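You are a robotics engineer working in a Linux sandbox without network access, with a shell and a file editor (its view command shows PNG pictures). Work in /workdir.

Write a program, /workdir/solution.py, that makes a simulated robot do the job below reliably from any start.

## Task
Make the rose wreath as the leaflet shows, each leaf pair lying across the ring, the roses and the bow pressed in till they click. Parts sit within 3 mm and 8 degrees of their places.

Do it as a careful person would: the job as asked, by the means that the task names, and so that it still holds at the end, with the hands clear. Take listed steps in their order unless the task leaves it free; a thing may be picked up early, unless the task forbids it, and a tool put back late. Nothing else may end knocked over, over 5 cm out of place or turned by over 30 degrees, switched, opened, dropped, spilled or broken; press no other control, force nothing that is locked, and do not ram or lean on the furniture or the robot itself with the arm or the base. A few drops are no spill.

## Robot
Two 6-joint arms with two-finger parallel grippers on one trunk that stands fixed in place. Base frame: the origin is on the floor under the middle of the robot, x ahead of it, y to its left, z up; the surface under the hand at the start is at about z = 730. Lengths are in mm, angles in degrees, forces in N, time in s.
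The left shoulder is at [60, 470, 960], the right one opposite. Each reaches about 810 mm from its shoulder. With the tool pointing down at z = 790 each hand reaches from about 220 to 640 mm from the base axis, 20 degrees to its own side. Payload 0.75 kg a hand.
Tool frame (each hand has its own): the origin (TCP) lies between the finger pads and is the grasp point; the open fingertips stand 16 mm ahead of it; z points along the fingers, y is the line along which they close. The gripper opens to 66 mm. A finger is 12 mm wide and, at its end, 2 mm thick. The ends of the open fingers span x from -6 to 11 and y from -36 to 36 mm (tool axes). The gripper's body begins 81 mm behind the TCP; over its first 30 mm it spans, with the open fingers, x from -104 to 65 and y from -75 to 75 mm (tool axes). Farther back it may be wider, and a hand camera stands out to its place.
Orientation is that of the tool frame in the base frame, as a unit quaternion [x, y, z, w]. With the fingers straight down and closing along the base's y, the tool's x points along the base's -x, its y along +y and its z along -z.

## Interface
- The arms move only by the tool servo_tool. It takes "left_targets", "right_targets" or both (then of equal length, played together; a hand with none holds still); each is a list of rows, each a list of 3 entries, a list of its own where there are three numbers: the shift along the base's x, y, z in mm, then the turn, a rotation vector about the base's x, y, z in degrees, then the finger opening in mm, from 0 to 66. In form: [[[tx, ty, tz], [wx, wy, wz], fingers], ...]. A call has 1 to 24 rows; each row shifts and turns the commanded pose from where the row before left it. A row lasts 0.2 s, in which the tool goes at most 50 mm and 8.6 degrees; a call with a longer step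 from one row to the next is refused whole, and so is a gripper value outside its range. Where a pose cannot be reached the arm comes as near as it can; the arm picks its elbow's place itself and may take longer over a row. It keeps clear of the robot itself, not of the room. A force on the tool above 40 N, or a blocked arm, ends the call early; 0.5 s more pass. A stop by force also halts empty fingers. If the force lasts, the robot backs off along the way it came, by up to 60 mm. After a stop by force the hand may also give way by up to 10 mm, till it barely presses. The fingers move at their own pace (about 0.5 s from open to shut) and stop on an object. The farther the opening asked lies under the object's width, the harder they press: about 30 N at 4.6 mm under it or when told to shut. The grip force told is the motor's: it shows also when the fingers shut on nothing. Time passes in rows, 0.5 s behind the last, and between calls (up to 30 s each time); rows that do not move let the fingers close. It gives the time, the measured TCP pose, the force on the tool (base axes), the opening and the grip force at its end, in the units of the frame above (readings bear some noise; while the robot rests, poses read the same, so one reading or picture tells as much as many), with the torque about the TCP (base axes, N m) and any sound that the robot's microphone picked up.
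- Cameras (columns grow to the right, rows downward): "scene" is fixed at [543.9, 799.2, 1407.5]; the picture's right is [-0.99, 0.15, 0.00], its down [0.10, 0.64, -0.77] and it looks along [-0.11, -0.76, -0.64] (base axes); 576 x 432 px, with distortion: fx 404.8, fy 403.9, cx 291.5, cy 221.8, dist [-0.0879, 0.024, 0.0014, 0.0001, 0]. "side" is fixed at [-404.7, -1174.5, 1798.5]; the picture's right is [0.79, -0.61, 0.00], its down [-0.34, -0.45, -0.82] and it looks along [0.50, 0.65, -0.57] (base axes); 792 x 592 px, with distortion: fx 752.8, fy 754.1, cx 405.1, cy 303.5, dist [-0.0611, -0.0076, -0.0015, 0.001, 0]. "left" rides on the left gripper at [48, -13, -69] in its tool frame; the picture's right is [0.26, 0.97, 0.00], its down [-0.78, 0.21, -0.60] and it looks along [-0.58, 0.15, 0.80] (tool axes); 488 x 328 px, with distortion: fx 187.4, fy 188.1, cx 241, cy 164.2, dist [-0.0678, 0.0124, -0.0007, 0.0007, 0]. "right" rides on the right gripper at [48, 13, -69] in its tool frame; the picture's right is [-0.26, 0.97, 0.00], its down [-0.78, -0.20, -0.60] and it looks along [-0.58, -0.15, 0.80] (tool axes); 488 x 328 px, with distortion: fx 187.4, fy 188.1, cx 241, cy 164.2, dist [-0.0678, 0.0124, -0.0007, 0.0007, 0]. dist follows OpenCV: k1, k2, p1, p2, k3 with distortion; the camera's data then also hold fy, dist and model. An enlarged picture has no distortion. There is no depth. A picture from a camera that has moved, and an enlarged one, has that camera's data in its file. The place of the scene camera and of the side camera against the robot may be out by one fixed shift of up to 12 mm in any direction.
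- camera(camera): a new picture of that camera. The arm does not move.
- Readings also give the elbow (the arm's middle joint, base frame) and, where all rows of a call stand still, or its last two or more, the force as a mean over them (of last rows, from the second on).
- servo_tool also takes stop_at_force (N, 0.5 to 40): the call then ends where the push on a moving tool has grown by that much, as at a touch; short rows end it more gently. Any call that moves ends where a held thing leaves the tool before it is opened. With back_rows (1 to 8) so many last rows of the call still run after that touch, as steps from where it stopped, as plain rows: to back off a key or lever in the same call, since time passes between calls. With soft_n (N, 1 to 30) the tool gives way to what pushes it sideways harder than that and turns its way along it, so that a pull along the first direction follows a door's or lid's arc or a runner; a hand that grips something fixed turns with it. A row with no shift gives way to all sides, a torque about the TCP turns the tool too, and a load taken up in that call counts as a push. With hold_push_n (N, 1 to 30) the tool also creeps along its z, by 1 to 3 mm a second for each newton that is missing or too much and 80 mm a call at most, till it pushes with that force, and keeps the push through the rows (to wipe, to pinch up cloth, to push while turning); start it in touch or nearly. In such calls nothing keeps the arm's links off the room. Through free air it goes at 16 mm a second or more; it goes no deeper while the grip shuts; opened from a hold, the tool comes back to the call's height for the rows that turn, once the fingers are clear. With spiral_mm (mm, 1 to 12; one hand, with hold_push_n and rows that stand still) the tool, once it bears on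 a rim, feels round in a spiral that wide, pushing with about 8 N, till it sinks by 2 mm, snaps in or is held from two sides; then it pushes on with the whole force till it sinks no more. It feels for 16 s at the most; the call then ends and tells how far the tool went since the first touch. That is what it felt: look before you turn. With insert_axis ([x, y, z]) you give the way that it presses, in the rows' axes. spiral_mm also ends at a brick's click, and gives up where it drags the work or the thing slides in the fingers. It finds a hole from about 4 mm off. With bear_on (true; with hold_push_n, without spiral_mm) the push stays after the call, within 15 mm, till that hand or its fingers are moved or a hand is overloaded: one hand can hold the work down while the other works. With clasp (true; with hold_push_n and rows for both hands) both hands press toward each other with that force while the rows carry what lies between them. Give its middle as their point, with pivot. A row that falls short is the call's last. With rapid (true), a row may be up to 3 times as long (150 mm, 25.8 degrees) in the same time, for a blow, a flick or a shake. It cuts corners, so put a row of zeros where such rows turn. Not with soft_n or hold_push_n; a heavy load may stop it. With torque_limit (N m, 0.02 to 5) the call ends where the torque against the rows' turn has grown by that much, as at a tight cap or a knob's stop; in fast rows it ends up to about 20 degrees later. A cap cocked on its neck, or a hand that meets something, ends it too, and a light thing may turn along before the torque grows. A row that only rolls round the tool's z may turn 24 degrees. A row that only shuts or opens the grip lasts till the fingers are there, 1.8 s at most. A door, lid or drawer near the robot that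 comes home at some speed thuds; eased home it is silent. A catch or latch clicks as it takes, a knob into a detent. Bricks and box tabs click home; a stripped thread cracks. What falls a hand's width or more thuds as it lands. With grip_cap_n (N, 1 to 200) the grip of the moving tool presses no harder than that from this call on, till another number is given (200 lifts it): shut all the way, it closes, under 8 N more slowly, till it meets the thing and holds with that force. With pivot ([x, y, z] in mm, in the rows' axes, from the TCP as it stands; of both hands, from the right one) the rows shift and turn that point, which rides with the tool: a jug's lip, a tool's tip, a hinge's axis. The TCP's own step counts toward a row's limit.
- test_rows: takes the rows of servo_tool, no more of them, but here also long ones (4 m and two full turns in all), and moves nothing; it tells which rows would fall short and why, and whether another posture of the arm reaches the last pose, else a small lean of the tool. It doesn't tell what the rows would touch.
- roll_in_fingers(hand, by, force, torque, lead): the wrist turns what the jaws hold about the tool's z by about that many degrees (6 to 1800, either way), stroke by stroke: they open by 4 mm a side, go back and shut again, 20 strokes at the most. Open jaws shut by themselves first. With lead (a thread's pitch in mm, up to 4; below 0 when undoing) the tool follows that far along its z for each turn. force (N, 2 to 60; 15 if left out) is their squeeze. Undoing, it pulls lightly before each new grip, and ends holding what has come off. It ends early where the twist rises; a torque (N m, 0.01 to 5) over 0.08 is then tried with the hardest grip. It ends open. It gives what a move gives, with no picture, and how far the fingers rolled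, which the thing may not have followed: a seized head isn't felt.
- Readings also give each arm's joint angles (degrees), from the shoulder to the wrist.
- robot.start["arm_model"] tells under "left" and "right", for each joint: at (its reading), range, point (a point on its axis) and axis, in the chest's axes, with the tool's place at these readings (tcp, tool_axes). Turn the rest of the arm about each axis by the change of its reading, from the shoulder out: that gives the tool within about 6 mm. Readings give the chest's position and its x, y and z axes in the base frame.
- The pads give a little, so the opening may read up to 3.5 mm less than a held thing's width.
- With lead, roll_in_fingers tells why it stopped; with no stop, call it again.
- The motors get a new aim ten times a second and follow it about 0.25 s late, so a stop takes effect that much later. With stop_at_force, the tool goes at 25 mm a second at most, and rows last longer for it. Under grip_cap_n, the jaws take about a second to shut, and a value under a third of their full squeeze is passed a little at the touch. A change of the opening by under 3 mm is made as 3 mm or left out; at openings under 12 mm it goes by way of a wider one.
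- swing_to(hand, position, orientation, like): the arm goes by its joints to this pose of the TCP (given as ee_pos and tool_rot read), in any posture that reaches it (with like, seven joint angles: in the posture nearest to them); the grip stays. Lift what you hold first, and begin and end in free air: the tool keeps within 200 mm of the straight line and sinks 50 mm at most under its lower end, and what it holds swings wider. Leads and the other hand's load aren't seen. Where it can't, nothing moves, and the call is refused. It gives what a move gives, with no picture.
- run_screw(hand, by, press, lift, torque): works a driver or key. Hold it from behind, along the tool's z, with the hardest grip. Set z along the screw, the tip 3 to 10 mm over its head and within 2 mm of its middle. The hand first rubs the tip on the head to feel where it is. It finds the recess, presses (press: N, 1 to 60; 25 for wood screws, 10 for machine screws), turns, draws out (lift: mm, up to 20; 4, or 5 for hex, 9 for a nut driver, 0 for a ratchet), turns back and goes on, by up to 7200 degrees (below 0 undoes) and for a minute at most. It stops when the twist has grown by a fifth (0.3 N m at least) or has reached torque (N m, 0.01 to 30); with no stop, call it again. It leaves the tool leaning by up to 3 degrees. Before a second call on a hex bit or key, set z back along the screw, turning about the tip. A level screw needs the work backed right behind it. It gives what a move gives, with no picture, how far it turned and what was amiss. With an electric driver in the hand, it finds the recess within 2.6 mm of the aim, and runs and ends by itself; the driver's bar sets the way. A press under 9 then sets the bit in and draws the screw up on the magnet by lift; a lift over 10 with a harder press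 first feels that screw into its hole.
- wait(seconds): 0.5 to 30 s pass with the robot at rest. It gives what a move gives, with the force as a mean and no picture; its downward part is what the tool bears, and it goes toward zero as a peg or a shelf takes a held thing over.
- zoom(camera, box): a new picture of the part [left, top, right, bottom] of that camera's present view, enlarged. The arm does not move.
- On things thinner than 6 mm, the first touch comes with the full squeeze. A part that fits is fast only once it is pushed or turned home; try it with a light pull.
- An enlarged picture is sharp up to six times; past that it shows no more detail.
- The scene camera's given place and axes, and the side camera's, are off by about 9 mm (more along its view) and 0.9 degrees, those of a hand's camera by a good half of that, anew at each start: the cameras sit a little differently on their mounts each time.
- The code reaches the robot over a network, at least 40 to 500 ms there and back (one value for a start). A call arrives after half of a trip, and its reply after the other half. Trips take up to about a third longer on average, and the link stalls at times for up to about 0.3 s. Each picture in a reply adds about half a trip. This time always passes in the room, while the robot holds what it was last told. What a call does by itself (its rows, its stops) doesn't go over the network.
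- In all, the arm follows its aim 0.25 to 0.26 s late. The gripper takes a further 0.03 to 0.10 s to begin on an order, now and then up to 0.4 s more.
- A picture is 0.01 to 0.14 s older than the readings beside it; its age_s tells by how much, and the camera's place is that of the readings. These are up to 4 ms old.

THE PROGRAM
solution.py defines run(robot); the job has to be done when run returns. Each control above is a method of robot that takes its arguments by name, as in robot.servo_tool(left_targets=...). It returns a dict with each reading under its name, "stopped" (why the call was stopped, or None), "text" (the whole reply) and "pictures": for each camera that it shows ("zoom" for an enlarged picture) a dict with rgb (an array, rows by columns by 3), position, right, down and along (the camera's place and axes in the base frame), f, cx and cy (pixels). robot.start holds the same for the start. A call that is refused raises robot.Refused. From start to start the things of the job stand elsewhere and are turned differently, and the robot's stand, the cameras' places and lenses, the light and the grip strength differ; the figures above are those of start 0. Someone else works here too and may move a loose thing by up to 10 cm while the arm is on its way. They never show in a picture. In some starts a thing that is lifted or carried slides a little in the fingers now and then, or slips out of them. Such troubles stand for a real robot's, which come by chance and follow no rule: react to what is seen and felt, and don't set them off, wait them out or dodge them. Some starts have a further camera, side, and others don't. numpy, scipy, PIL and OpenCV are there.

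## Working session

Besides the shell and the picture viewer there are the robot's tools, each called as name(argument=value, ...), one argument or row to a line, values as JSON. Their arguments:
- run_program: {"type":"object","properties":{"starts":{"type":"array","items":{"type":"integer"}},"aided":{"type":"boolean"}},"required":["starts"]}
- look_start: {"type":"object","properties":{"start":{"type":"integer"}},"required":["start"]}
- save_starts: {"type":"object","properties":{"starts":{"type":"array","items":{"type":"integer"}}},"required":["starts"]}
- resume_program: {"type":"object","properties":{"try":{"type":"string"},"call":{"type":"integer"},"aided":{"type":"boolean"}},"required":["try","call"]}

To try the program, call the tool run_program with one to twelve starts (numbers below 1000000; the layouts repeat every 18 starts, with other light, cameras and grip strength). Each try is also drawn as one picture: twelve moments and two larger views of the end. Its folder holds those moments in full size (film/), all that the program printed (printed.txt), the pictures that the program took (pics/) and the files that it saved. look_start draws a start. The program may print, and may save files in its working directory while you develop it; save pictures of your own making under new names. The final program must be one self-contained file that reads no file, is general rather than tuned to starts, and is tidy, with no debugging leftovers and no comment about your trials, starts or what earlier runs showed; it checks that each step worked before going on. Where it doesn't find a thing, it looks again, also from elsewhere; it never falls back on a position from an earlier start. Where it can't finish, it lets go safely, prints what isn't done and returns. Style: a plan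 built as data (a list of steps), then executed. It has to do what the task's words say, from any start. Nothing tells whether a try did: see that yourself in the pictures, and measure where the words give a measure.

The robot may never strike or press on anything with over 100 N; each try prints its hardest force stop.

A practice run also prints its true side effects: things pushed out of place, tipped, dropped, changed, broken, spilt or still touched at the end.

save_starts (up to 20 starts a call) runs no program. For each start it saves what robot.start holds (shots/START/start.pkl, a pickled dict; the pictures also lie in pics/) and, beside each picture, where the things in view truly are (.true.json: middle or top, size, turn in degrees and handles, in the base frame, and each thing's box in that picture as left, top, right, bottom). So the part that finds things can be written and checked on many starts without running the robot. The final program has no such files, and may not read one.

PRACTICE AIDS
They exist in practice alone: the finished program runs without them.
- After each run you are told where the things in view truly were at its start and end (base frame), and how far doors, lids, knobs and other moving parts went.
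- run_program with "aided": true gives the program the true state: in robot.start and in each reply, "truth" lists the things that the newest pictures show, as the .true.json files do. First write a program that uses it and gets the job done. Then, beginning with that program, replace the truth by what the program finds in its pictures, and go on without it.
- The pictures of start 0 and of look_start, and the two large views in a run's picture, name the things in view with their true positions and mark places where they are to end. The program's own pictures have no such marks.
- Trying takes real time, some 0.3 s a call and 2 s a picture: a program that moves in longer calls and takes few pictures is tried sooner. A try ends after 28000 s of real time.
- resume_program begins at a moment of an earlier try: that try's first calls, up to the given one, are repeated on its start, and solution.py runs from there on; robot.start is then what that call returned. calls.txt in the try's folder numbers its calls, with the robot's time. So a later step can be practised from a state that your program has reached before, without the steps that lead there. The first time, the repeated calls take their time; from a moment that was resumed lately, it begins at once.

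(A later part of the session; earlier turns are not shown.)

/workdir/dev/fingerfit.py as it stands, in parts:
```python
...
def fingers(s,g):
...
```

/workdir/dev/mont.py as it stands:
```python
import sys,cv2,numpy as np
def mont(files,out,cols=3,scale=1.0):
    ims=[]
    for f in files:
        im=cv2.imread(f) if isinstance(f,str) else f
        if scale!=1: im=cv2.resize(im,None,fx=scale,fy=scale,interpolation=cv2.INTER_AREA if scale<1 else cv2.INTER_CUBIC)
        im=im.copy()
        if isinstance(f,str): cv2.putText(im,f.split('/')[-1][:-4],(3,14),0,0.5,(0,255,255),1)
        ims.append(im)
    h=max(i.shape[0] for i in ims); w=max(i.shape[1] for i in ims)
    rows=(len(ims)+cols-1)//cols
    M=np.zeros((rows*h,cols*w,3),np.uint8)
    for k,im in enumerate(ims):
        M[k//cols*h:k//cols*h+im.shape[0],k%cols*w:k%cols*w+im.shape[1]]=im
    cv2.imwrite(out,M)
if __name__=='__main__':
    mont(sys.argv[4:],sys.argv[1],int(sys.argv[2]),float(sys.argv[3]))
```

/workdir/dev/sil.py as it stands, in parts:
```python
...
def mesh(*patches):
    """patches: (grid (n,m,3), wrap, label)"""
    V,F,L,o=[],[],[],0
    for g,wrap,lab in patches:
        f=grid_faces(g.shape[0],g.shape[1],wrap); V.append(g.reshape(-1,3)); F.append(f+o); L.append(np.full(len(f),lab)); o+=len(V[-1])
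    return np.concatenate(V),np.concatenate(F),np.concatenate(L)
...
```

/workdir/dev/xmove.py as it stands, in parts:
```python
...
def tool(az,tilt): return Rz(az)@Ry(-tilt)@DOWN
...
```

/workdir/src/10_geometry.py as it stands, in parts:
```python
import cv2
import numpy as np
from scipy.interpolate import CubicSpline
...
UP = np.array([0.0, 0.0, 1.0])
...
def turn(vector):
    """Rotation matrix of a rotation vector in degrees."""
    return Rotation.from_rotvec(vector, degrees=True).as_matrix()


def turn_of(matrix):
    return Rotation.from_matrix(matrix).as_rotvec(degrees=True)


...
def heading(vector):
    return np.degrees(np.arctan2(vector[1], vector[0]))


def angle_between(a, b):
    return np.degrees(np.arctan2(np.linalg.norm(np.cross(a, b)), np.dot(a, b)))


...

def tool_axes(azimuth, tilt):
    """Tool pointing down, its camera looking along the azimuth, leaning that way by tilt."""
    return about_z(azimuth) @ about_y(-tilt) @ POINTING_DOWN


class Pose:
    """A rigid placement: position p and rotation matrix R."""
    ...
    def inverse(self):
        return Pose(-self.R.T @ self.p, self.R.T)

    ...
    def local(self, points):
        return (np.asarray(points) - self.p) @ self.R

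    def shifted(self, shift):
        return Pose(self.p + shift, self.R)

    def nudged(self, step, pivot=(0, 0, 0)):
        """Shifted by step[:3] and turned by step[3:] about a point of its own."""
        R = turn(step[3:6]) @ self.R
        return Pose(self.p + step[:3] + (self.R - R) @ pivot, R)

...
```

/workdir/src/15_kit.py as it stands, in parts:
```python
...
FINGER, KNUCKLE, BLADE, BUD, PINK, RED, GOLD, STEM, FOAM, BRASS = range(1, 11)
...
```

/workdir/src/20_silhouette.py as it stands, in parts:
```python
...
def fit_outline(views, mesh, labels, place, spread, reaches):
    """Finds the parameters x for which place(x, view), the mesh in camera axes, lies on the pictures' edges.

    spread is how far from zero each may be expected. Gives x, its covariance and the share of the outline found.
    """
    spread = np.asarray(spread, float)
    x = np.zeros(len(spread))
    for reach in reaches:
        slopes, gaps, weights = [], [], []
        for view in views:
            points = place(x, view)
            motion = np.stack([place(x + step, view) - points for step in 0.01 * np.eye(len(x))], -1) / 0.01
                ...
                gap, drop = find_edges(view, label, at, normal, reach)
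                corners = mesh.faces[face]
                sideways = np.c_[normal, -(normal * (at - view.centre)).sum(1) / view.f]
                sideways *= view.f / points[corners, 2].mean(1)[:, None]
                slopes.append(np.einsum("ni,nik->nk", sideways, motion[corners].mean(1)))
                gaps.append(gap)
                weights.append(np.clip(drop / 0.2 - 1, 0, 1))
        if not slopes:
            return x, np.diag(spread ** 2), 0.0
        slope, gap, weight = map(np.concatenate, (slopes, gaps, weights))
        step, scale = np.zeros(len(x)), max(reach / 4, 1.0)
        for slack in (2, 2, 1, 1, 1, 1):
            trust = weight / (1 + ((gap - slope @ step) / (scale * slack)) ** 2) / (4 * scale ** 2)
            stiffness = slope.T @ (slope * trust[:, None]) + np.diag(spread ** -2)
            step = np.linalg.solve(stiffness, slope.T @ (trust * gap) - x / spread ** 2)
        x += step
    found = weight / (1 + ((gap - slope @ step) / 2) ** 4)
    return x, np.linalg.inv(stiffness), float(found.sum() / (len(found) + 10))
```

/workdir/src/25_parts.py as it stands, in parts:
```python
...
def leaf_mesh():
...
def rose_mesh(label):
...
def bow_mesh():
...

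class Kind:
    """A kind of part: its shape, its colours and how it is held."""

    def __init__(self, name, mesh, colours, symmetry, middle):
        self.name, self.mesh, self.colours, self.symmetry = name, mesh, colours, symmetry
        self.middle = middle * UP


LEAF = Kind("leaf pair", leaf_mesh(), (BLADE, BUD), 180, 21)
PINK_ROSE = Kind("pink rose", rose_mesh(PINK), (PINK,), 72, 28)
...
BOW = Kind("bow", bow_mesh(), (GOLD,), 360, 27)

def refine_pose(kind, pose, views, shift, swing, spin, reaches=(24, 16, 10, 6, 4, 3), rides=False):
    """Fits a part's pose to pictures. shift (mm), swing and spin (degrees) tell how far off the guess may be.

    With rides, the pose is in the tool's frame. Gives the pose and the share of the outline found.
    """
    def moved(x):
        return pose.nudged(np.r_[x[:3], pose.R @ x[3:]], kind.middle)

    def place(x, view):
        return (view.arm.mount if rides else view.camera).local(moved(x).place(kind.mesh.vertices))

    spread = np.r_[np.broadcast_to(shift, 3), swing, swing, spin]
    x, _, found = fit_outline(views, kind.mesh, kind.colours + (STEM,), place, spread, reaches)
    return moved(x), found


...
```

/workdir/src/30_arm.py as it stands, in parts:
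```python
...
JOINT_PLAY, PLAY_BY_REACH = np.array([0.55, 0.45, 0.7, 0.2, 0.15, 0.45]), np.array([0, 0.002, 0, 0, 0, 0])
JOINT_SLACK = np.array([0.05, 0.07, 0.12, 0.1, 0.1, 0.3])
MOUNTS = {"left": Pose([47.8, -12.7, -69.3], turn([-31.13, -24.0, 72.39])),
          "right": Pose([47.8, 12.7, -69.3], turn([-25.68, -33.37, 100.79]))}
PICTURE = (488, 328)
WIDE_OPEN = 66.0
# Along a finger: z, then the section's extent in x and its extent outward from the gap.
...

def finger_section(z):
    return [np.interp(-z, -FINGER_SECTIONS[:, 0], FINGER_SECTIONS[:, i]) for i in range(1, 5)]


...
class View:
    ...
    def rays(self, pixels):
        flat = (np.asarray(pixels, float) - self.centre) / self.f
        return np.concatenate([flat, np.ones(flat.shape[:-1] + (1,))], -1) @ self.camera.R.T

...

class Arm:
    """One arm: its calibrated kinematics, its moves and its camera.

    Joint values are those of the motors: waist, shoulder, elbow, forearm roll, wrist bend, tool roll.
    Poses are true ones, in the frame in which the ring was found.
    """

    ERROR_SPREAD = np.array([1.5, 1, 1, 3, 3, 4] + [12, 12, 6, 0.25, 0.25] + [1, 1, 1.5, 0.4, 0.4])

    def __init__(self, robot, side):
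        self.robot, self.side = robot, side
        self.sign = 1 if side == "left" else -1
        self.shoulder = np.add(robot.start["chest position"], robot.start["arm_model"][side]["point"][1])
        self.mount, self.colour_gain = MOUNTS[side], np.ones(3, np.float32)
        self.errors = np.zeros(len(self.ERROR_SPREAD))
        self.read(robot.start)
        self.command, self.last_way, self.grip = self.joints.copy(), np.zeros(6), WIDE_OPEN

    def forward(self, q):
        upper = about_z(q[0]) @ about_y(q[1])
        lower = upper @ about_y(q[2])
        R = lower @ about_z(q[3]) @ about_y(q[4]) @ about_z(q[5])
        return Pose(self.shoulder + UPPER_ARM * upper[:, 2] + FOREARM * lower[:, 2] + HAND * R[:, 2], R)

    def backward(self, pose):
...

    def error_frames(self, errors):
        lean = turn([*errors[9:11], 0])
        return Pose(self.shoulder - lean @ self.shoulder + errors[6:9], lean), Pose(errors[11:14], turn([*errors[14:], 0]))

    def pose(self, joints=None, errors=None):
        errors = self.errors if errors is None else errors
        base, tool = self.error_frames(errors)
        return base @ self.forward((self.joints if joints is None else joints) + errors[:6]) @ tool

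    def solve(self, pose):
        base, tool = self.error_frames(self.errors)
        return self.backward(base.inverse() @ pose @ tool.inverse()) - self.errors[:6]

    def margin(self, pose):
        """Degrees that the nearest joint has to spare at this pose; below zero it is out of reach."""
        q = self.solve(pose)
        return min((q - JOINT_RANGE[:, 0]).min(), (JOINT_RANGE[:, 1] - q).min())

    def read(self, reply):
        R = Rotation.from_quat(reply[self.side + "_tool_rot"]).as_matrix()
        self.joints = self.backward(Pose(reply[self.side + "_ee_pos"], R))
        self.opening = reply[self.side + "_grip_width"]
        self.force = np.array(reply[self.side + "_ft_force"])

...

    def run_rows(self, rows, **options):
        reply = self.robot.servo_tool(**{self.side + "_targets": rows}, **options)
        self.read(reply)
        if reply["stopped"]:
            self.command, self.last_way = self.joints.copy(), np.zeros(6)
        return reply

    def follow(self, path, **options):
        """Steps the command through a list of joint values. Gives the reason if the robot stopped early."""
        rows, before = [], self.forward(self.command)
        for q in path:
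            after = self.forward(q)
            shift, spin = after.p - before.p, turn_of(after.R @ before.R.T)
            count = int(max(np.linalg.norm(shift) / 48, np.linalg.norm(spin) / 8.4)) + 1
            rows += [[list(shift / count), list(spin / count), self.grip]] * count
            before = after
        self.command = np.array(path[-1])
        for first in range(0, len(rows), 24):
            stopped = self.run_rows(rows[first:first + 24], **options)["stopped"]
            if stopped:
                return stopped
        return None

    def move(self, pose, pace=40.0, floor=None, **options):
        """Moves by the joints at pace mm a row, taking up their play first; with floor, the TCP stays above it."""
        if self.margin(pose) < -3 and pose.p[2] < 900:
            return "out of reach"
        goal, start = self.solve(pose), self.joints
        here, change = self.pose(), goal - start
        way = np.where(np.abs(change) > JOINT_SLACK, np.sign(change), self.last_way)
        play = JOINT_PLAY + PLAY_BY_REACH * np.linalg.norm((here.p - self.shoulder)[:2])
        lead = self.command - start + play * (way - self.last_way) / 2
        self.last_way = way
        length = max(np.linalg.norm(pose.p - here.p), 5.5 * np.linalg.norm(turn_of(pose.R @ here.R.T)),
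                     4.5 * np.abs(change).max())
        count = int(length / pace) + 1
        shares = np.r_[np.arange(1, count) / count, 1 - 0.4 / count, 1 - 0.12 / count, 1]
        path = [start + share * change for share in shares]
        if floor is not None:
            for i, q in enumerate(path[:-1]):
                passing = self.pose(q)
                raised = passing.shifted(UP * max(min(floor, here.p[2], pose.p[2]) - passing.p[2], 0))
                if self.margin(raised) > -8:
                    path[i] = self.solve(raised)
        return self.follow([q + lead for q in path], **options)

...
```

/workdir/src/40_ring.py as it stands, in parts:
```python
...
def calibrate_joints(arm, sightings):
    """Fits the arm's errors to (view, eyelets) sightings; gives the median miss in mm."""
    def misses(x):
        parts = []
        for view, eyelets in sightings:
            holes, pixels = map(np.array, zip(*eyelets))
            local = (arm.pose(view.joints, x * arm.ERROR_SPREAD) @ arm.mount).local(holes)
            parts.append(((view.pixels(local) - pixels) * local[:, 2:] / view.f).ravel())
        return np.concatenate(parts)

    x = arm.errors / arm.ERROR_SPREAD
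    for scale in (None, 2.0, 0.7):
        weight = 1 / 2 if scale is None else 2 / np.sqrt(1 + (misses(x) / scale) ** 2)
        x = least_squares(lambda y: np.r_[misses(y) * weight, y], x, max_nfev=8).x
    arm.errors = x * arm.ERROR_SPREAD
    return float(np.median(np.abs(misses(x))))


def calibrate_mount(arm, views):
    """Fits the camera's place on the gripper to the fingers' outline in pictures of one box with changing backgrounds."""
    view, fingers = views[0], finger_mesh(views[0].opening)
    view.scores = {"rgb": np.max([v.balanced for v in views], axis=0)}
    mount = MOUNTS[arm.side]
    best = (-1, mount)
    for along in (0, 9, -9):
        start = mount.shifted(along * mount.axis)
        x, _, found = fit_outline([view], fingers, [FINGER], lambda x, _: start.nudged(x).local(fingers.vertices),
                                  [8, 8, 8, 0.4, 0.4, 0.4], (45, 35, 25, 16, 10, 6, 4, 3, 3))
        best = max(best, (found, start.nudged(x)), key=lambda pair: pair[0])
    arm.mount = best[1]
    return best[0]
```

```bash
cd /workdir; cat dev/x6.py dev/x5.py; cat dev/xmove.py; ls shots/0 shots/0/pics; python3 -c "
import json
d=json.load(open('shots/0/pics/000_scene.true.json'))
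print(type(d))
for t in (d if isinstance(d,list) else d['things']): print(t)
" | cut -c1-330
```

```text
def run(robot):
    robot,(R,L),ring,off=setup(robot); rng=np.random.default_rng(0)
    for arm,xy,k,az,height,op,cap,w in ((R,(473,-225),10,90,20,30,30,13),(L,(364,275),5,-18,22,62,20,42)):
        kind,pose=upright(robot,off,xy); pose=measure(arm,kind,pose,'part',off)
        held=grasp(arm,kind,pose,az,0,height,op,off,(cap,),w); h=ring.place(HOLE_CIRCLE*circle(14)[k])
        goal=Pose(h,about_z(heading((arm.pose()@held).R[:,0])+(-35 if arm is R else -20)))
        for i in range(15 if arm is R else 10):
            if i%3==0:
                T=goal@held.inverse(); arm.move(T.shifted(30*UP),floor=800)
                ring=sight_ring(arm.look_at(h,200),ring,h); h=ring.place(HOLE_CIRCLE*circle(14)[k])
                held=inhand(arm,kind,held,'over',off); settle(arm,(Pose(h,goal.R)@held.inverse()).shifted(12*UP),2,point=held.p)
            e=circle(1,rng.uniform(0,360))[0]*rng.uniform(1.5,4); T=Pose(h+e,goal.R)@held.inverse(); dz=0 if arm is R else -1.5
            arm.move(T.shifted(8*UP),pace=4); settle(arm,T.shifted((2.5+dz)*UP),1.5,pace=3,point=held.p); a=(arm.pose()@held).p-h
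            wiggle(arm,held.p,a[2]-dz+4,1.5,3.2); arm.look((200,100,260,140)); b=(arm.pose()@held).p-h
            print('PECK',a,'r %.1f'%np.hypot(*a[:2]),b,'F',arm.force,'IN' if b[2]<-1.5+dz else '',[t['centre'] for t in robot.truth if t['name']=='wreath ring'])
            arm.move(arm.pose().shifted(12*UP),pace=4)
        held=inhand(arm,kind,held,'end',off); g=arm.grip; park(arm)
def run(robot):
    np.set_printoptions(formatter={'float':lambda v:'%5.2f'%v})
    a=Arm(robot,'right'); park(Arm(robot,'left'))
    p=np.array([470,-100,830.]); P=Pose(p,tool_axes(a.azimuth(p),0)); a.move(P.shifted(40*UP)); a.move(P,pace=8); a.look((200,100,260,140))
    for j,step,n,rows in ((4,0.4,9,1),(4,-0.8,9,1),(4,1.5,7,1),(3,0.8,8,1),(1,0.3,9,1),(2,-0.6,8,1),(0,0.3,8,1),(5,0.3,8,1)):
        out=[]; q0=a.joints.copy()
        for i in range(n):
            c=a.command.copy(); c[j]+=step; a.follow([c]*rows); a.look((200,100,260,140)); out.append(a.joints-q0); q0=a.joints.copy()
        print('joint',j,'step',step); out=np.array(out)
        for k in range(6): 
            if k==j or np.abs(out[:,k]).max()>0.09: print('  ',k,out[:,k])
LIM=np.array([[-175,175],[-90,80],[12,160],[-170,170],[8,122],[-170,170]])
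def okq(q): return q is not None and np.all(q>LIM[:,0]) and np.all(q<LIM[:,1])
def tool(az,tilt): return Rz(az)@Ry(-tilt)@DOWN
def jgo(s,h,p,R,g=None,**kw):
    p0,R0=s.cmd[h]; q0=ik(h,p0,R0); q1=ik(h,np.array(p,float),R)
    if g is not None: s.g[h]=g
    n=1
    while True:
        P=[fk(h,q0+(q1-q0)*i/n) for i in range(n+1)]
        rows=[[list(b[0]-a[0]),list(Rot.from_matrix(b[1]@a[1].T).as_rotvec(degrees=True)),s.g[h]] for a,b in zip(P,P[1:])]
        if max(max(np.linalg.norm(r[0])/45,np.linalg.norm(r[1])/8.3) for r in rows)<1: break
        n+=1
    while rows:
        r=s.call('servo_tool',**{h+'_targets':rows[:24]},**kw); rows=rows[24:]
        if r['stopped']: print('STOPPED',r['stopped'])
    s.cmd[h]=(np.array(p,float),R)
    q,Q=s.pose(h)
    print(h,'t',r['time_s'],'cmd',np.round(p,1),'err',(q-p).round(1),Rot.from_matrix(Q@R.T).as_rotvec(degrees=True).round(1),'dq',(ik(h,q,Q)-q1).round(1),'g',r[h+'_grip_width'])
    return r
def proj(pic,P):
    d=np.array(P,float)-pic['position']; z=d@pic['along']
    return np.array([pic['cx']+pic['f']*(d@pic['right'])/z,pic['cy']+pic['f']*(d@pic['down'])/z]),z
shots/0:
pics
start.pkl

shots/0/pics:
000_left.json
000_left.png
000_left.true.json
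000_right.json
000_right.png
000_right.true.json
000_scene.json
000_scene.png
000_scene.true.json
000_side.json
000_side.png
000_side.true.json
<class 'dict'>
{'name': 'leaf pair', 'centre': [381.0, -189.0, 745.0], 'size': [80.0, 23.0, 33.0], 'yaw': 33.0, 'tilt': 65, 'foot_top_z': [727.0, 762.0], 'box': [285, 169, 306, 181]}
{'name': 'leaf pair', 'centre': [593.0, -223.0, 752.0], 'size': [80.0, 23.0, 33.0], 'yaw': 122.0, 'tilt': 0, 'foot_top_z': [736.0, 769.0], 'box': [214, 164, 230, 177]}
{'name': 'leaf pair', 'centre': [473.0, -225.0, 755.0], 'size': [80.0, 23.0, 33.0], 'yaw': -90.0, 'tilt': 0, 'foot_top_z': [739.0, 772.0], 'box': [258, 159, 267, 174]}
{'name': 'leaf pair', 'centre': [535.0, -225.0, 755.0], 'size': [80.0, 23.0, 33.0], 'yaw': -90.0, 'tilt': 0, 'foot_top_z': [739.0, 772.0], 'box': [237, 161, 246, 176]}
{'name': 'leaf pair', 'centre': [378.0, -376.0, 752.0], 'size': [80.0, 23.0, 33.0], 'yaw': 96.0, 'tilt': 0, 'foot_top_z': [736.0, 769.0], 'box': [283, 135, 292, 147]}
{'name': 'leaf pair', 'centre': [496.0, -418.0, 746.0], 'size': [80.0, 23.0, 33.0], 'yaw': -13.0, 'tilt': 0, 'foot_top_z': [730.0, 763.0], 'box': [238, 135, 262, 144]}
{'name': 'leaf pair', 'centre': [548.0, -360.0, 752.0], 'size': [80.0, 23.0, 33.0], 'yaw': 12.0, 'tilt': 0, 'foot_top_z': [736.0, 769.0], 'box': [224, 143, 247, 152]}
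{'name': 'ribbon bow', 'centre': [541.0, 198.0, 747.0], 'size': [65.0, 56.0, 35.0], 'yaw': 152.0, 'tilt': 22, 'foot_top_z': [721.0, 774.0], 'box': [235, 259, 267, 292]}
{'name': 'pink rose', 'centre': [364.0, 355.0, 759.0], 'size': [44.0, 44.0, 39.0], 'yaw': -90.0, 'tilt': 0, 'foot_top_z': [739.0, 778.0], 'box': [337, 311, 360, 331]}
{'name': 'red rose', 'centre': [578.0, 372.0, 756.0], 'size': [44.0, 44.0, 39.0], 'yaw': -16.0, 'tilt': 0, 'foot_top_z': [736.0, 775.0], 'box': [223, 333, 248, 354]}
{'name': 'pink rose', 'centre': [499.0, 444.0, 750.0], 'size': [44.0, 44.0, 39.0], 'yaw': -116.0, 'tilt': 0, 'foot_top_z': [730.0, 769.0], 'box': [272, 365, 298, 388]}
{'name': 'pink rose', 'centre': [364.0, 275.0, 759.0], 'size': [44.0, 44.0, 39.0], 'yaw': -90.0, 'tilt': 0, 'foot_top_z': [739.0, 778.0], 'box': [327, 281, 349, 299]}
{'name': 'red rose', 'centre': [401.0, 448.0, 750.0], 'size': [44.0, 44.0, 39.0], 'yaw': 36.0, 'tilt': 0, 'foot_top_z': [730.0, 769.0], 'box': [328, 359, 354, 382]}
{'name': 'pink rose', 'centre': [578.0, 276.0, 756.0], 'size': [44.0, 44.0, 39.0], 'yaw': 130.0, 'tilt': 0, 'foot_top_z': [736.0, 775.0], 'box': [221, 292, 244, 311]}
{'name': 'wreath ring', 'centre': [483.0, 0.0, 744.0], 'size': [236.0, 263.0, 16.0], 'yaw': -90.0, 'tilt': 0, 'foot_top_z': [736.0, 752.0], 'box': [216, 189, 319, 252]}
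{'name': 'wreath project board', 'centre': [464.0, 0.0, 741.0], 'size': [800.0, 320.0, 22.0], 'yaw': -90.0, 'tilt': 0, 'foot_top_z': [730.0, 752.0], 'box': [211, 142, 384, 371]}
```

View /workdir/runs/022_start0/film.png

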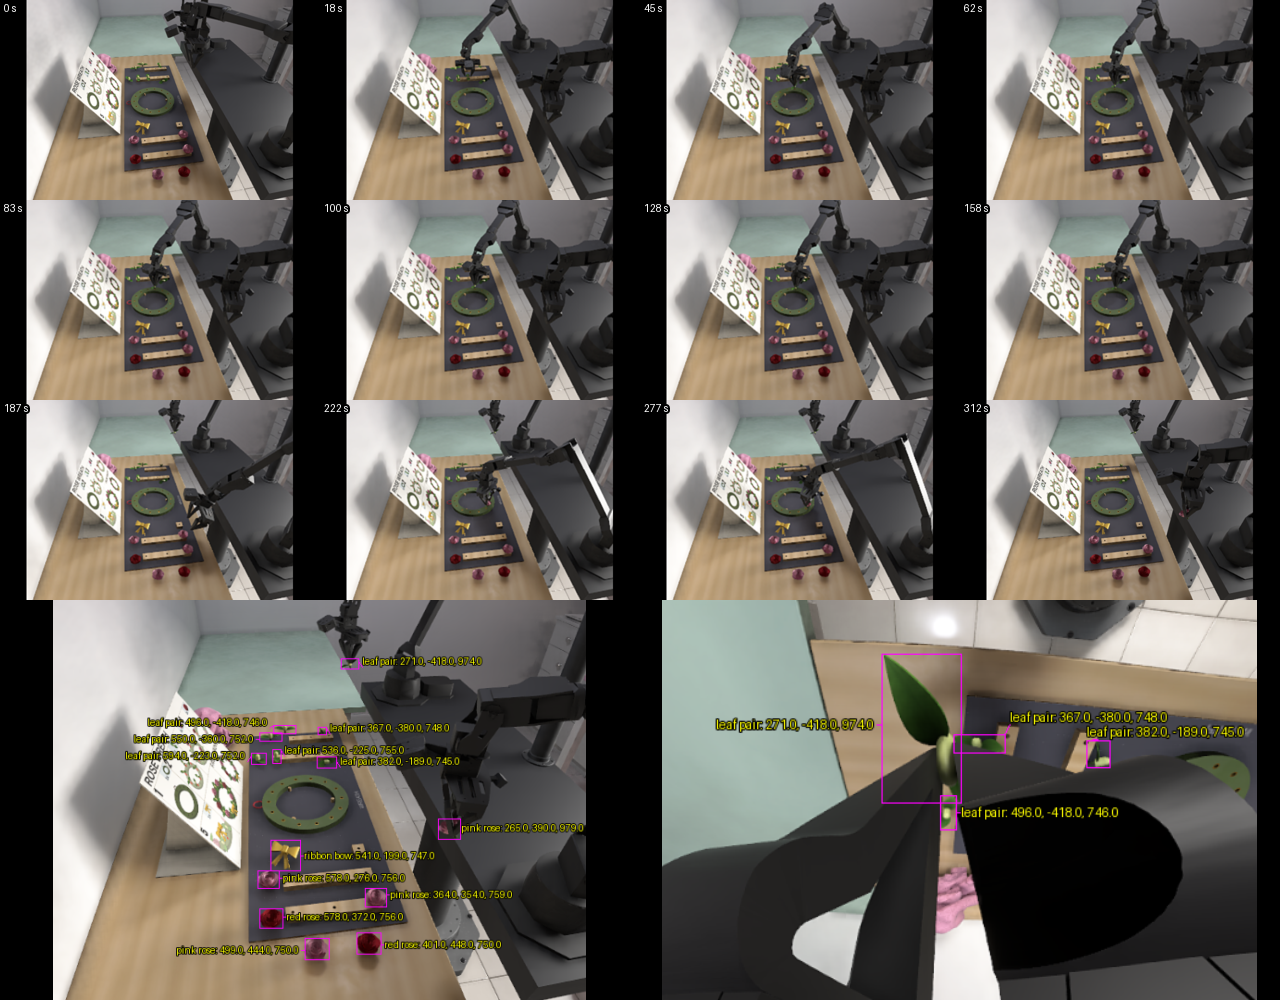

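```bash
cd /workdir; cat > tmp/a.py <<'E'
import sys; sys.path.insert(0,'dev')
from lib import *
import json
st=pickle.load(open('shots/0/start.pkl','rb')); p=st['pictures']['scene']
K=np.array([[p['f'],0,p['cx']],[0,p.get('fy',p['f']),p['cy']],[0,0,1]])
def ray(u):
    x=cv2.undistortPoints(np.array([[u]],float)/2,K,np.array(p['dist']))[0,0]
    return x[0]*np.array(p['right'])+x[1]*np.array(p['down'])+np.array(p['along'])
o=np.array(p['position'])
for b,t in (((405,578),(188,397)),((410,360),(270,200))):
    r=ray(b); B=o+r*(735-o[2])/r[2]; r=ray(t); T=o+r*(B[1]-o[1])/r[1]; print(B,T,np.linalg.norm(T-B))
for s in range(18):
    d=json.load(open(f'shots/{s}/pics/000_scene.true.json')); d=d['things'] if 'things' in d else list(d.values())[0]
    st=pickle.load(open(f'shots/{s}/start.pkl','rb'))
    b=[t for t in d if t['name'].startswith('wreath proj')][0]['centre']
    print(s,b[:2],np.round(st['chest position']),np.round(st['arm_model']['left']['point'][1]),[(t['name'][:4],t['tilt'],[int(v) for v in t['centre']]) for t in d if t['tilt']>2], len(d))
E
python3 tmp/a.py
```

```text
[649.64 201.6  735.  ] [800.64 201.6  997.4 ] 302.74660419082863
[ 650.26 -224.47  735.  ] [ 794.42 -224.47  997.38] 299.3744375134452
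0 [464.0, 0.0] [ -0.   0. 960.] [ 60. 470.   0.] [('leaf', 65, [381, -189, 745]), ('ribb', 22, [541, 198, 747])] 16
1 [414.0, -50.0] [ -0.   0. 960.] [ 60. 470.   0.] [('leaf', 65, [298, -243, 745]), ('ribb', 23, [280, 129, 747]), ('red ', 62, [386, 368, 744])] 16
2 [514.0, -50.0] [ -0.  -0. 960.] [ 60. 470.   0.] [('ribb', 22, [458, 132, 747])] 16
3 [464.0, 0.0] [ -0.  -0. 960.] [ 60. 470.   0.] [('leaf', 55, [309, -333, 743])] 16
4 [514.0, 100.0] [  0.   0. 960.] [ 60. 470.   0.] [('ribb', 22, [501, 298, 747])] 16
5 [414.0, 100.0] [  0.   0. 960.] [ 60. 470.   0.] [('leaf', 44, [454, -151, 749]), ('ribb', 22, [431, 274, 747])] 16
6 [514.0, 50.0] [  0.  -0. 960.] [ 60. 470.   0.] [('ribb', 22, [482, 251, 747])] 16
7 [514.0, 50.0] [ -0.   0. 960.] [ 60. 470.   0.] [('leaf', 65, [409, -206, 745]), ('ribb', 22, [606, 231, 747]), ('pink', 48, [632, 444, 747])] 16
8 [464.0, 0.0] [  0.  -0. 960.] [ 60. 470.   0.] [('leaf', 65, [286, -310, 739]), ('leaf', 65, [470, -192, 745]), ('leaf', 65, [487, -309, 745]), ('leaf', 55, [529, -398, 743]), ('ribb', 22, [418, 172, 747])] 16
9 [464.0, 0.0] [ -0.   0. 960.] [ 60. 470.   0.] [('leaf', 65, [425, -375, 745]), ('ribb', 22, [417, 181, 747])] 16
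10 [514.0, -50.0] [  0.  -0. 960.] [ 60. 470.   0.] [('ribb', 41, [411, 114, 751])] 16
11 [414.0, 50.0] [  0.  -0. 960.] [ 60. 470.   0.] [] 16
12 [514.0, -50.0] [ -0.   0. 960.] [ 60. 470.   0.] [('leaf', 46, [463, -302, 749]), ('ribb', 22, [511, 135, 747])] 16
13 [464.0, 0.0] [ -0.  -0. 960.] [ 60. 470.   0.] [('leaf', 47, [429, -198, 748]), ('leaf', 65, [573, -220, 745])] 16
14 [514.0, 50.0] [ -0.   0. 960.] [ 60. 470.   0.] [('leaf', 67, [362, -158, 744]), ('ribb', 22, [538, 240, 747])] 16
15 [464.0, -100.0] [ -0.  -0. 960.] [ 60. 470.   0.] [('ribb', 42, [322, 80, 749])] 16
16 [514.0, 50.0] [ -0.  -0. 960.] [ 60. 470.   0.] [('ribb', 22, [464, 231, 747])] 16
17 [464.0, 0.0] [  0.  -0. 960.] [ 60. 470.   0.] [('leaf', 65, [438, -307, 745]), ('leaf', 65, [495, -419, 739])] 16
```

```bash
cd /workdir; cat > tmp/a.py <<'E'
import sys; sys.path.insert(0,'dev')
from lib import *
from scipy.spatial import ConvexHull
for k in (LEAF,PINK_ROSE,BOW):
    V=k.mesh.vertices; H=ConvexHull(V); c=k.middle; out=[]
    for eq,s in zip(H.equations,H.simplices):
        n=eq[:3]; d=-(c@n+eq[3]); q=c+d*n; A=V[s]
        w=np.linalg.lstsq(np.c_[A,np.ones(3)].T,np.r_[q,1],rcond=None)[0]
        if w.min()>-0.03: out.append((round(d,1),round(angle_between(-n,UP)),round(heading(-n))))
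    print(k.name,len(V),len(k.mesh.faces),sorted(set(out)))
E
python3 tmp/a.py; python3 - <<'E'
import pickle
st=pickle.load(open('/workdir/shots/0/start.pkl','rb')); print(st.keys()); print(st['text'][:600])
E
grep -h "heard" runs/*/log.txt runs/*/printed.txt | head -5
```

```text
leaf pair 604 552 [(np.float64(9.8), 123, -90), (np.float64(9.8), 123, 90), (np.float64(10.7), 65, -90), (np.float64(10.7), 65, 90), (np.float64(11.5), 90, -90), (np.float64(11.5), 90, 90), (np.float64(12.0), 176, -171), (np.float64(12.0), 176, -153), (np.float64(12.0), 176, -135), (np.float64(12.0), 176, -117), (np.float64(12.0), 176, -99), (np.float64(12.0), 176, -81), (np.float64(12.0), 176, -63), (np.float64(12.0), 176, -45), (np.float64(12.0), 176, -27), (np.float64(12.0), 176, -9), (np.float64(12.0), 176, 9), (np.float64(12.0), 176, 27), (np.float64(12.0), 176, 45), (np.float64(12.0), 176, 63), (np.float64(12.0), 176, 81), (np.float64(12.0), 176, 99), (np.float64(12.0), 176, 117), (np.float64(12.0), 176, 135), (np.float64(12.0), 176, 153), (np.float64(12.0), 176, 171), (np.float64(12.1), 162, -171), (np.float64(12.1), 162, -9), (np.float64(12.1), 162, 9), (np.float64(12.1), 162, 171), (np.float64(21.0), 0, 0)]
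pink rose 724 572 [(np.float64(10.9), 180, 0), (np.float64(17.1), 55, -74), (np.float64(17.1), 55, 74), (np.float64(17.2), 55, -166), (np.float64(17.2), 55, -156), (np.float64(17.2), 55, -146), (np.float64(17.2), 55, -142), (np.float64(17.2), 55, -135), (np.float64(17.2), 55, -132), (np.float64(17.2), 55, -84), (np.float64(17.2), 55, -70), (np.float64(17.2), 55, -60), (np.float64(17.2), 55, -12), (np.float64(17.2), 55, -2), (np.float64(17.2), 55, 2), (np.float64(17.2), 55, 12), (np.float64(17.2), 55, 60), (np.float64(17.2), 55, 70), (np.float64(17.2), 55, 84), (np.float64(17.2), 55, 132), (np.float64(17.2), 55, 135), (np.float64(17.2), 55, 142), (np.float64(17.2), 55, 146), (np.float64(17.2), 55, 156), (np.float64(17.2), 55, 166), (np.float64(17.3), 55, -175), (np.float64(17.3), 55, -122), (np.float64(17.3), 55, -113), (np.float64(17.3), 55, -103), (np.float64(17.3), 55, -94), (np.float64(17.3), 55, -50), (np.float64(17.3), 55, -45), (np.float64(17.3), 55, -41), (np.float64(17.3), 55, -31), (np.float64(17.3), 55, -22), (np.float64(17.3), 55, 22), (np.float64(17.3), 55, 31), (np.float64(17.3), 55, 41), (np.float64(17.3), 55, 45), (np.float64(17.3), 55, 50), (np.float64(17.3), 55, 94), (np.float64(17.3), 55, 103), (np.float64(17.3), 55, 113), (np.float64(17.3), 55, 122), (np.float64(17.3), 55, 175), (np.float64(28.0), 0, 0)]
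bow 702 584 [(np.float64(7.9), 180, 0), (np.float64(12.6), 67, -90), (np.float64(14.6), 114, -90), (np.float64(21.4), 41, -173), (np.float64(21.4), 41, -7), (np.float64(25.4), 23, 90), (np.float64(27.0), 0, 180)]
dict_keys(['stopped', 'text', 'time_s', 'left_ee_pos', 'left_tool_rot', 'left_ft_force', 'left_wrist_torque', 'left_grip_width', 'left_gripper_force', 'left_joint angles', 'left_elbow', 'right_ee_pos', 'right_tool_rot', 'right_ft_force', 'right_wrist_torque', 'right_grip_width', 'right_gripper_force', 'right_joint angles', 'right_elbow', 'chest position', 'chest axes', 'pictures', 'arm_model'])
time_s: 0.0
left_ee_pos: [322.9, 145.3, 1051.9]
left_tool_rot: [0.001, 1.0, 0.009, -0.007]
left_ft_force: [-0.4, 0.4, -0.3]
left_wrist_torque: [0.0, -0.02, -0.02]
left_grip_width: 66.0
left_gripper_force: 0.0
left_joint angles: [51.0, 12.4, 0.0, 75.4, 0.1, 93.4, 50.8]
left_elbow: [137.1, 374.8, 1240.0]
right_ee_pos: [276.2, -84.6, 1054.8]
right_tool_rot: [-0.003, 1.0, -0.009, -0.005]
right_ft_force: [0.0, 0.3, 0.3]
right_wrist_torque: [-0.03, -0.03, -0.05]
right_grip_width: 66.0
right_gripper_force: 0.0
right_joint angles: [60.7, 17.5, 0.0, 67.4, 0.1, 96.3, 60.2]
right_elbow: [132.0, -342.0, 1
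   # 60 stopped:  | heard: snap
```

```bash
cd /workdir; python3 - <<'E'
import re
p='src/25_parts.py'; s=open(p).read()
a=s.index('class Kind:'); b=s.index('def refine_pose')
s=s[:a]+'''@dataclass(eq=False)
class Kind:
    """A kind of part: its shape and colours, how it may lie, and how it is held."""

    name: str
    mesh: Mesh
    colours: tuple
    symmetry: int       # degrees round the stem after which it looks the same
    middle: np.ndarray
    rests: tuple        # tilt and heading of "up" in the part's frame, for each way it can lie
    width: float        # across the gripped faces
    opening: float      # of the fingers on their way in
    spins: tuple        # turns of the hand round the stem at which the grip is firm
    rolls: tuple        # sideways leans of the hand that the closing fingers put right
    heights: tuple      # up the stem, where it may be pinched
    clicks: bool


def rose_kind(name, label):
    return Kind(name, rose_mesh(label), (label,), 72, 28 * UP, ((0, 0), (55, 0), (55, 36), (180, 0)),
                42, 62, tuple(range(0, 360, 36)), (0,), (27,), True)


LEAF = Kind("leaf pair", leaf_mesh(), (BLADE, BUD), 180, 21 * UP, ((0, 0), (47, 90), (65, 90), (105, 90), (180, 0)),
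            13, 32, tuple(range(0, 360, 15)), (0,), (24.5, 26, 27.5, 29, 30.5), False)
PINK_ROSE, RED_ROSE = rose_kind("pink rose", PINK), rose_kind("red rose", RED)
BOW = Kind("bow", bow_mesh(), (GOLD,), 360, 27 * UP, ((0, 0), (23, 90), (41, -7), (41, -173), (67, -90), (180, 0)),
           17.4, 36, (0, 180), (0, -10, 10, -20, 20), (31, 32.5, 34), True)
KINDS = (LEAF, PINK_ROSE, RED_ROSE, BOW)


'''+s[b:]
a=s.index('def refine_pose')
s=s[:a]+'''def refine_pose(kind, pose, views, shift, swing, spin, reaches=(24, 16, 10, 6, 4, 3)):
    """Fits a part's pose to pictures. shift (mm), swing and spin (degrees) tell how far off the guess may be.

    Gives the pose and the share of the outline found.
    """
    def moved(x):
        return pose.nudged(np.r_[x[:3], pose.R @ x[3:]], kind.middle)

    def place(x, view):
        return view.camera.local(moved(x).place(kind.mesh.vertices))

    spread = np.r_[np.broadcast_to(shift, 3), swing, swing, spin]
    x, found = fit_outline(views, kind.mesh, kind.colours + (STEM,), place, spread, reaches)
    return moved(x), found
'''
open(p,'w').write(s)

p='src/20_silhouette.py'; s=open(p).read()
s=s.replace("Gives x, its covariance and the share of the outline found.","Gives x and the share of the outline found.")
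s=s.replace("return x, np.diag(spread ** 2), 0.0","return x, 0.0").replace("return x, np.linalg.inv(stiffness), float","return x, float")
open(p,'w').write(s)
p='src/40_ring.py'; s=open(p).read()
s=s.replace("x, _, found = fit_outline([view], fingers, [FINGER], lambda x, _: start.nudged(x).local(fingers.vertices),\n                                  [8","x, found = fit_outline([view], fingers, [FINGER], lambda x, _: start.nudged(x).local(fingers.vertices),\n                               [8")
s=s.replace("arm.pose(view.joints, x * arm.ERROR_SPREAD)","arm.pose(view.joints, Errors(arm.shoulder, x))").replace("x = arm.errors / arm.ERROR_SPREAD","x = arm.errors.shares").replace("arm.errors = x * arm.ERROR_SPREAD","arm.errors = Errors(arm.shoulder, x)")
open(p,'w').write(s)
p='src/10_geometry.py'; s=open(p).read()
s=s.replace("import cv2\n","from dataclasses import dataclass\nfrom functools import lru_cache\n\nimport cv2\n",1)
s=s.replace('''def tool_axes(''','''def grid(*ticks):
    """All points with these coordinates, as a list."""
    return np.stack(np.meshgrid(*ticks, indexing="ij"), -1).reshape(-1, len(ticks)).astype(float)


def nearest_point(origins, rays):
    """The point that lies nearest to all the rays."""
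    across = [np.eye(3) - np.outer(ray, ray) / (ray @ ray) for ray in rays]
    return np.linalg.lstsq(np.vstack(across), np.concatenate([a @ o for a, o in zip(across, origins)]), rcond=None)[0]


def tool_axes(''')
open(p,'w').write(s)
for p in ('src/20_silhouette.py','src/25_parts.py','src/30_arm.py'):
    s=open(p).read(); s=re.sub(r'\bgrid\b(?! of)','points' if '20_' in p else 'patch',s); open(p,'w').write(s)

p='src/30_arm.py'; s=open(p).read()
s=s.replace('''class Arm:''','''class Errors:
    """What is amiss with an arm's readings: joint offsets, the place of its base and that of its tool."""

    SPREAD = np.array([1.5, 1, 1, 3, 3, 4] + [12, 12, 6, 0.25, 0.25] + [1, 1, 1.5, 0.4, 0.4])

    def __init__(self, shoulder, shares=np.zeros(16)):
        self.shares, values = shares, shares * self.SPREAD
        lean = turn([*values[9:11], 0])
        self.joints = values[:6]
        self.base = Pose(shoulder - lean @ shoulder + values[6:9], lean)
        self.tool = Pose(values[11:14], turn([*values[14:], 0]))


class Arm:''')
s=s.replace('''    ERROR_SPREAD = np.array([1.5, 1, 1, 3, 3, 4] + [12, 12, 6, 0.25, 0.25] + [1, 1, 1.5, 0.4, 0.4])

''','')
s=s.replace("self.errors = np.zeros(len(self.ERROR_SPREAD))","self.errors, self.clicks = Errors(self.shoulder), 0")
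s=s.replace("self.command, self.last_way, self.grip = self.joints.copy(), np.zeros(6), WIDE_OPEN","""self.command, self.grip = self.joints.copy(), WIDE_OPEN
        self.way, self.sag, self.sag_doubt, self.hangs_free = np.zeros(6), np.zeros(6), np.ones(6), False""")
a=s.index('    def error_frames'); b=s.index('    def margin')
s=s[:a]+'''    def pose(self, joints=None, errors=None):
        errors = errors or self.errors
        return errors.base @ self.forward((self.joints if joints is None else joints) + errors.joints) @ errors.tool

    def solve(self, pose):
        return self.backward(self.errors.base.inverse() @ pose @ self.errors.tool.inverse()) - self.errors.joints

'''+s[b:]
a=s.index('    def run_rows'); b=s.index('    def follow')
s=s[:a]+'''    def run_rows(self, rows, **options):
        reply = self.robot.servo_tool(**{self.side + "_targets": rows}, **options)
        self.read(reply)
        self.clicks += any(line.startswith("heard") and "snap" in line for line in reply["text"].splitlines())
        if reply["stopped"]:
            self.command, self.way, self.hangs_free = self.joints.copy(), np.zeros(6), False
        return reply

'''+s[b:]
a=s.index('    def move')
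s=s[:a]+'''    def lead(self):
        """How far the command has to be ahead of the joints, for their sag and their play."""
        reach = np.linalg.norm((self.forward(self.joints).p - self.shoulder)[:2])
        return self.sag + (JOINT_PLAY + PLAY_BY_REACH * reach) * self.way / 2

    def move(self, pose, pace=40.0, floor=None, touching=False):
        """Moves by the joints at pace mm a row; with floor, the TCP stays above it. Gives the reason for a stop."""
        if self.margin(pose) < -3:
            return "out of reach"
        if self.hangs_free:
            gain = self.sag_doubt / (self.sag_doubt + JOINT_SCATTER ** 2)
            self.sag = self.sag + gain * (self.command - self.joints - self.lead())
            self.sag_doubt = (1 - gain) * self.sag_doubt
        start, here = self.joints, self.pose()
        change = self.solve(pose) - start
        self.way = np.where(np.abs(change) > JOINT_SLACK, np.sign(change), self.way)
        self.sag_doubt = self.sag_doubt + 0.07 ** 2 + (0.02 * np.abs(change).max()) ** 2
        self.hangs_free = not touching
        length = max(np.linalg.norm(pose.p - here.p), 5.5 * np.linalg.norm(turn_of(pose.R @ here.R.T)),
                     4.5 * np.abs(change).max())
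        count = int(length / pace) + 1
        shares = np.r_[np.arange(1, count) / count, 1 - 0.4 / count, 1 - 0.12 / count, 1]
        path = [start + share * change for share in shares]
        if floor is not None:
            for i, q in enumerate(path[:-1]):
                passing = self.pose(q)
                raised = passing.shifted(UP * max(min(floor, here.p[2], pose.p[2]) - passing.p[2], 0))
                if self.margin(raised) > -8:
                    path[i] = self.solve(raised)
        return self.follow([q + self.lead() for q in path])

    def travel(self, pose, pace=40.0):
        """Goes to the pose over the top of everything on the table."""
        here = self.pose()
        if here.p[2] < TRAVEL_HEIGHT - 20 and np.linalg.norm((here.p - pose.p)[:2]) > 15:
            self.move(here.shifted((TRAVEL_HEIGHT - here.p[2]) * UP), pace=20)
        stopped = self.move(pose.shifted(max(TRAVEL_HEIGHT - pose.p[2], 0) * UP), pace, floor=TRAVEL_HEIGHT)
        if pose.p[2] < TRAVEL_HEIGHT and not stopped:
            stopped = self.move(pose, pace=15)
        if stopped:
            raise Setback(f"the {self.side} arm did not get there: {stopped}")

    def set_grip(self, opening, rows=1, **options):
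        self.grip = float(opening)
        self.run_rows([[[0, 0, 0], [0, 0, 0], self.grip]] * rows, **options)
'''
s=s.replace("JOINT_SLACK = np.array([0.05, 0.07, 0.12, 0.1, 0.1, 0.3])","JOINT_SLACK = np.array([0.05, 0.07, 0.12, 0.1, 0.1, 0.3])\nJOINT_SCATTER = np.array([0.05, 0.08, 0.2, 0.08, 0.2, 0.1])")
s=s.replace("WIDE_OPEN = 66.0","WIDE_OPEN, TRAVEL_HEIGHT = 66.0, 845.0")
s=s.replace('''def finger_section(z):''','''class Setback(Exception):
    """A move or a check did not work out; the step may be tried afresh."""


def finger_section(z):''')
open(p,'w').write(s)
E
grep -n "points\b" src/20_silhouette.py | head -12; grep -n "patch" src/25_parts.py src/30_arm.py; sed -n 1,12p runs/019_start0/calls.txt; grep -h -B1 -A1 "heard" runs/0*/*.txt | cut -c1-200 | head
```

```text
4:    """Quads made from patches (grid of points, closed round, label)."""
8:        for points, closed, label in patches:
9:            rows, columns = points.shape[:2]
13:            vertices.append(points.reshape(-1, 3))
21:def draw(view, points, faces):
23:    corners = np.clip(np.round(view.pixels(points) * 16), -1e6, 1e6).astype(np.int32)[faces]
24:    depths = points[faces, 2]
33:def outline(view, points, mesh, labels):
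35:    numbers, depth = draw(view, points, mesh.faces)
87:            points = place(x, view)
88:            motion = np.stack([place(x + step, view) - points for step in 0.01 * np.eye(len(x))], -1) / 0.01
89:            for label, at, normal, face in outline(view, points, mesh, labels):
src/25_parts.py:9:def stem_patch():
src/25_parts.py:21:    return Mesh(stem_patch(), lathe(bud, BUD), (blade, True, BLADE), (blade * [-1, -1, 1], True, BLADE))
src/25_parts.py:32:    return Mesh(stem_patch(), lathe([(2.9, 13), (6, 13), (9.5, 13), (11.1, 17.6)], STEM),
src/25_parts.py:49:    return Mesh(stem_patch(), (knot, True, GOLD), *[(patch * [side, 1, 1], False, GOLD) for patch in (loop, tail) for side in (1, -1)])
src/30_arm.py:26:    patches = []
src/30_arm.py:30:            patch = np.stack([np.c_[x, side * (opening / 2 + y), heights]
src/30_arm.py:32:            patches.append((np.concatenate([np.tile(patch[0].mean(0), (1, 4, 1)), patch]), True, label))
src/30_arm.py:33:    return Mesh(*patches)
src/30_arm.py:82:        """The image's values at world points (a patch or a list), and whether each is in sight."""
1 0.8 s servo_tool
2 3.1 s servo_tool
3 5.9 s servo_tool
4 8.1 s servo_tool
5 8.2 s zoom
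6 12.4 s servo_tool
7 12.5 s zoom
8 15.9 s servo_tool
9 17.6 s servo_tool
10 19.4 s servo_tool
11 19.4 s zoom
12 23.2 s servo_tool
   press7 tips [400.5  84.7 778.7] F [-1.9  4.1 11.3] g 10.0 TRUE [399.6  87.9 760. ] 1 -92.0 [739.0, 780.0] [483.0, -1.0, 744.0]
   # 60 stopped:  | heard: snap
   press8 tips [401.2  83.8 777.8] F [-4.2  6.9 15.6] g 10.0 TRUE [399.6  87.9 759. ] 4 -92.0 [737.0, 781.0] [483.0, -1.0, 744.0]
```

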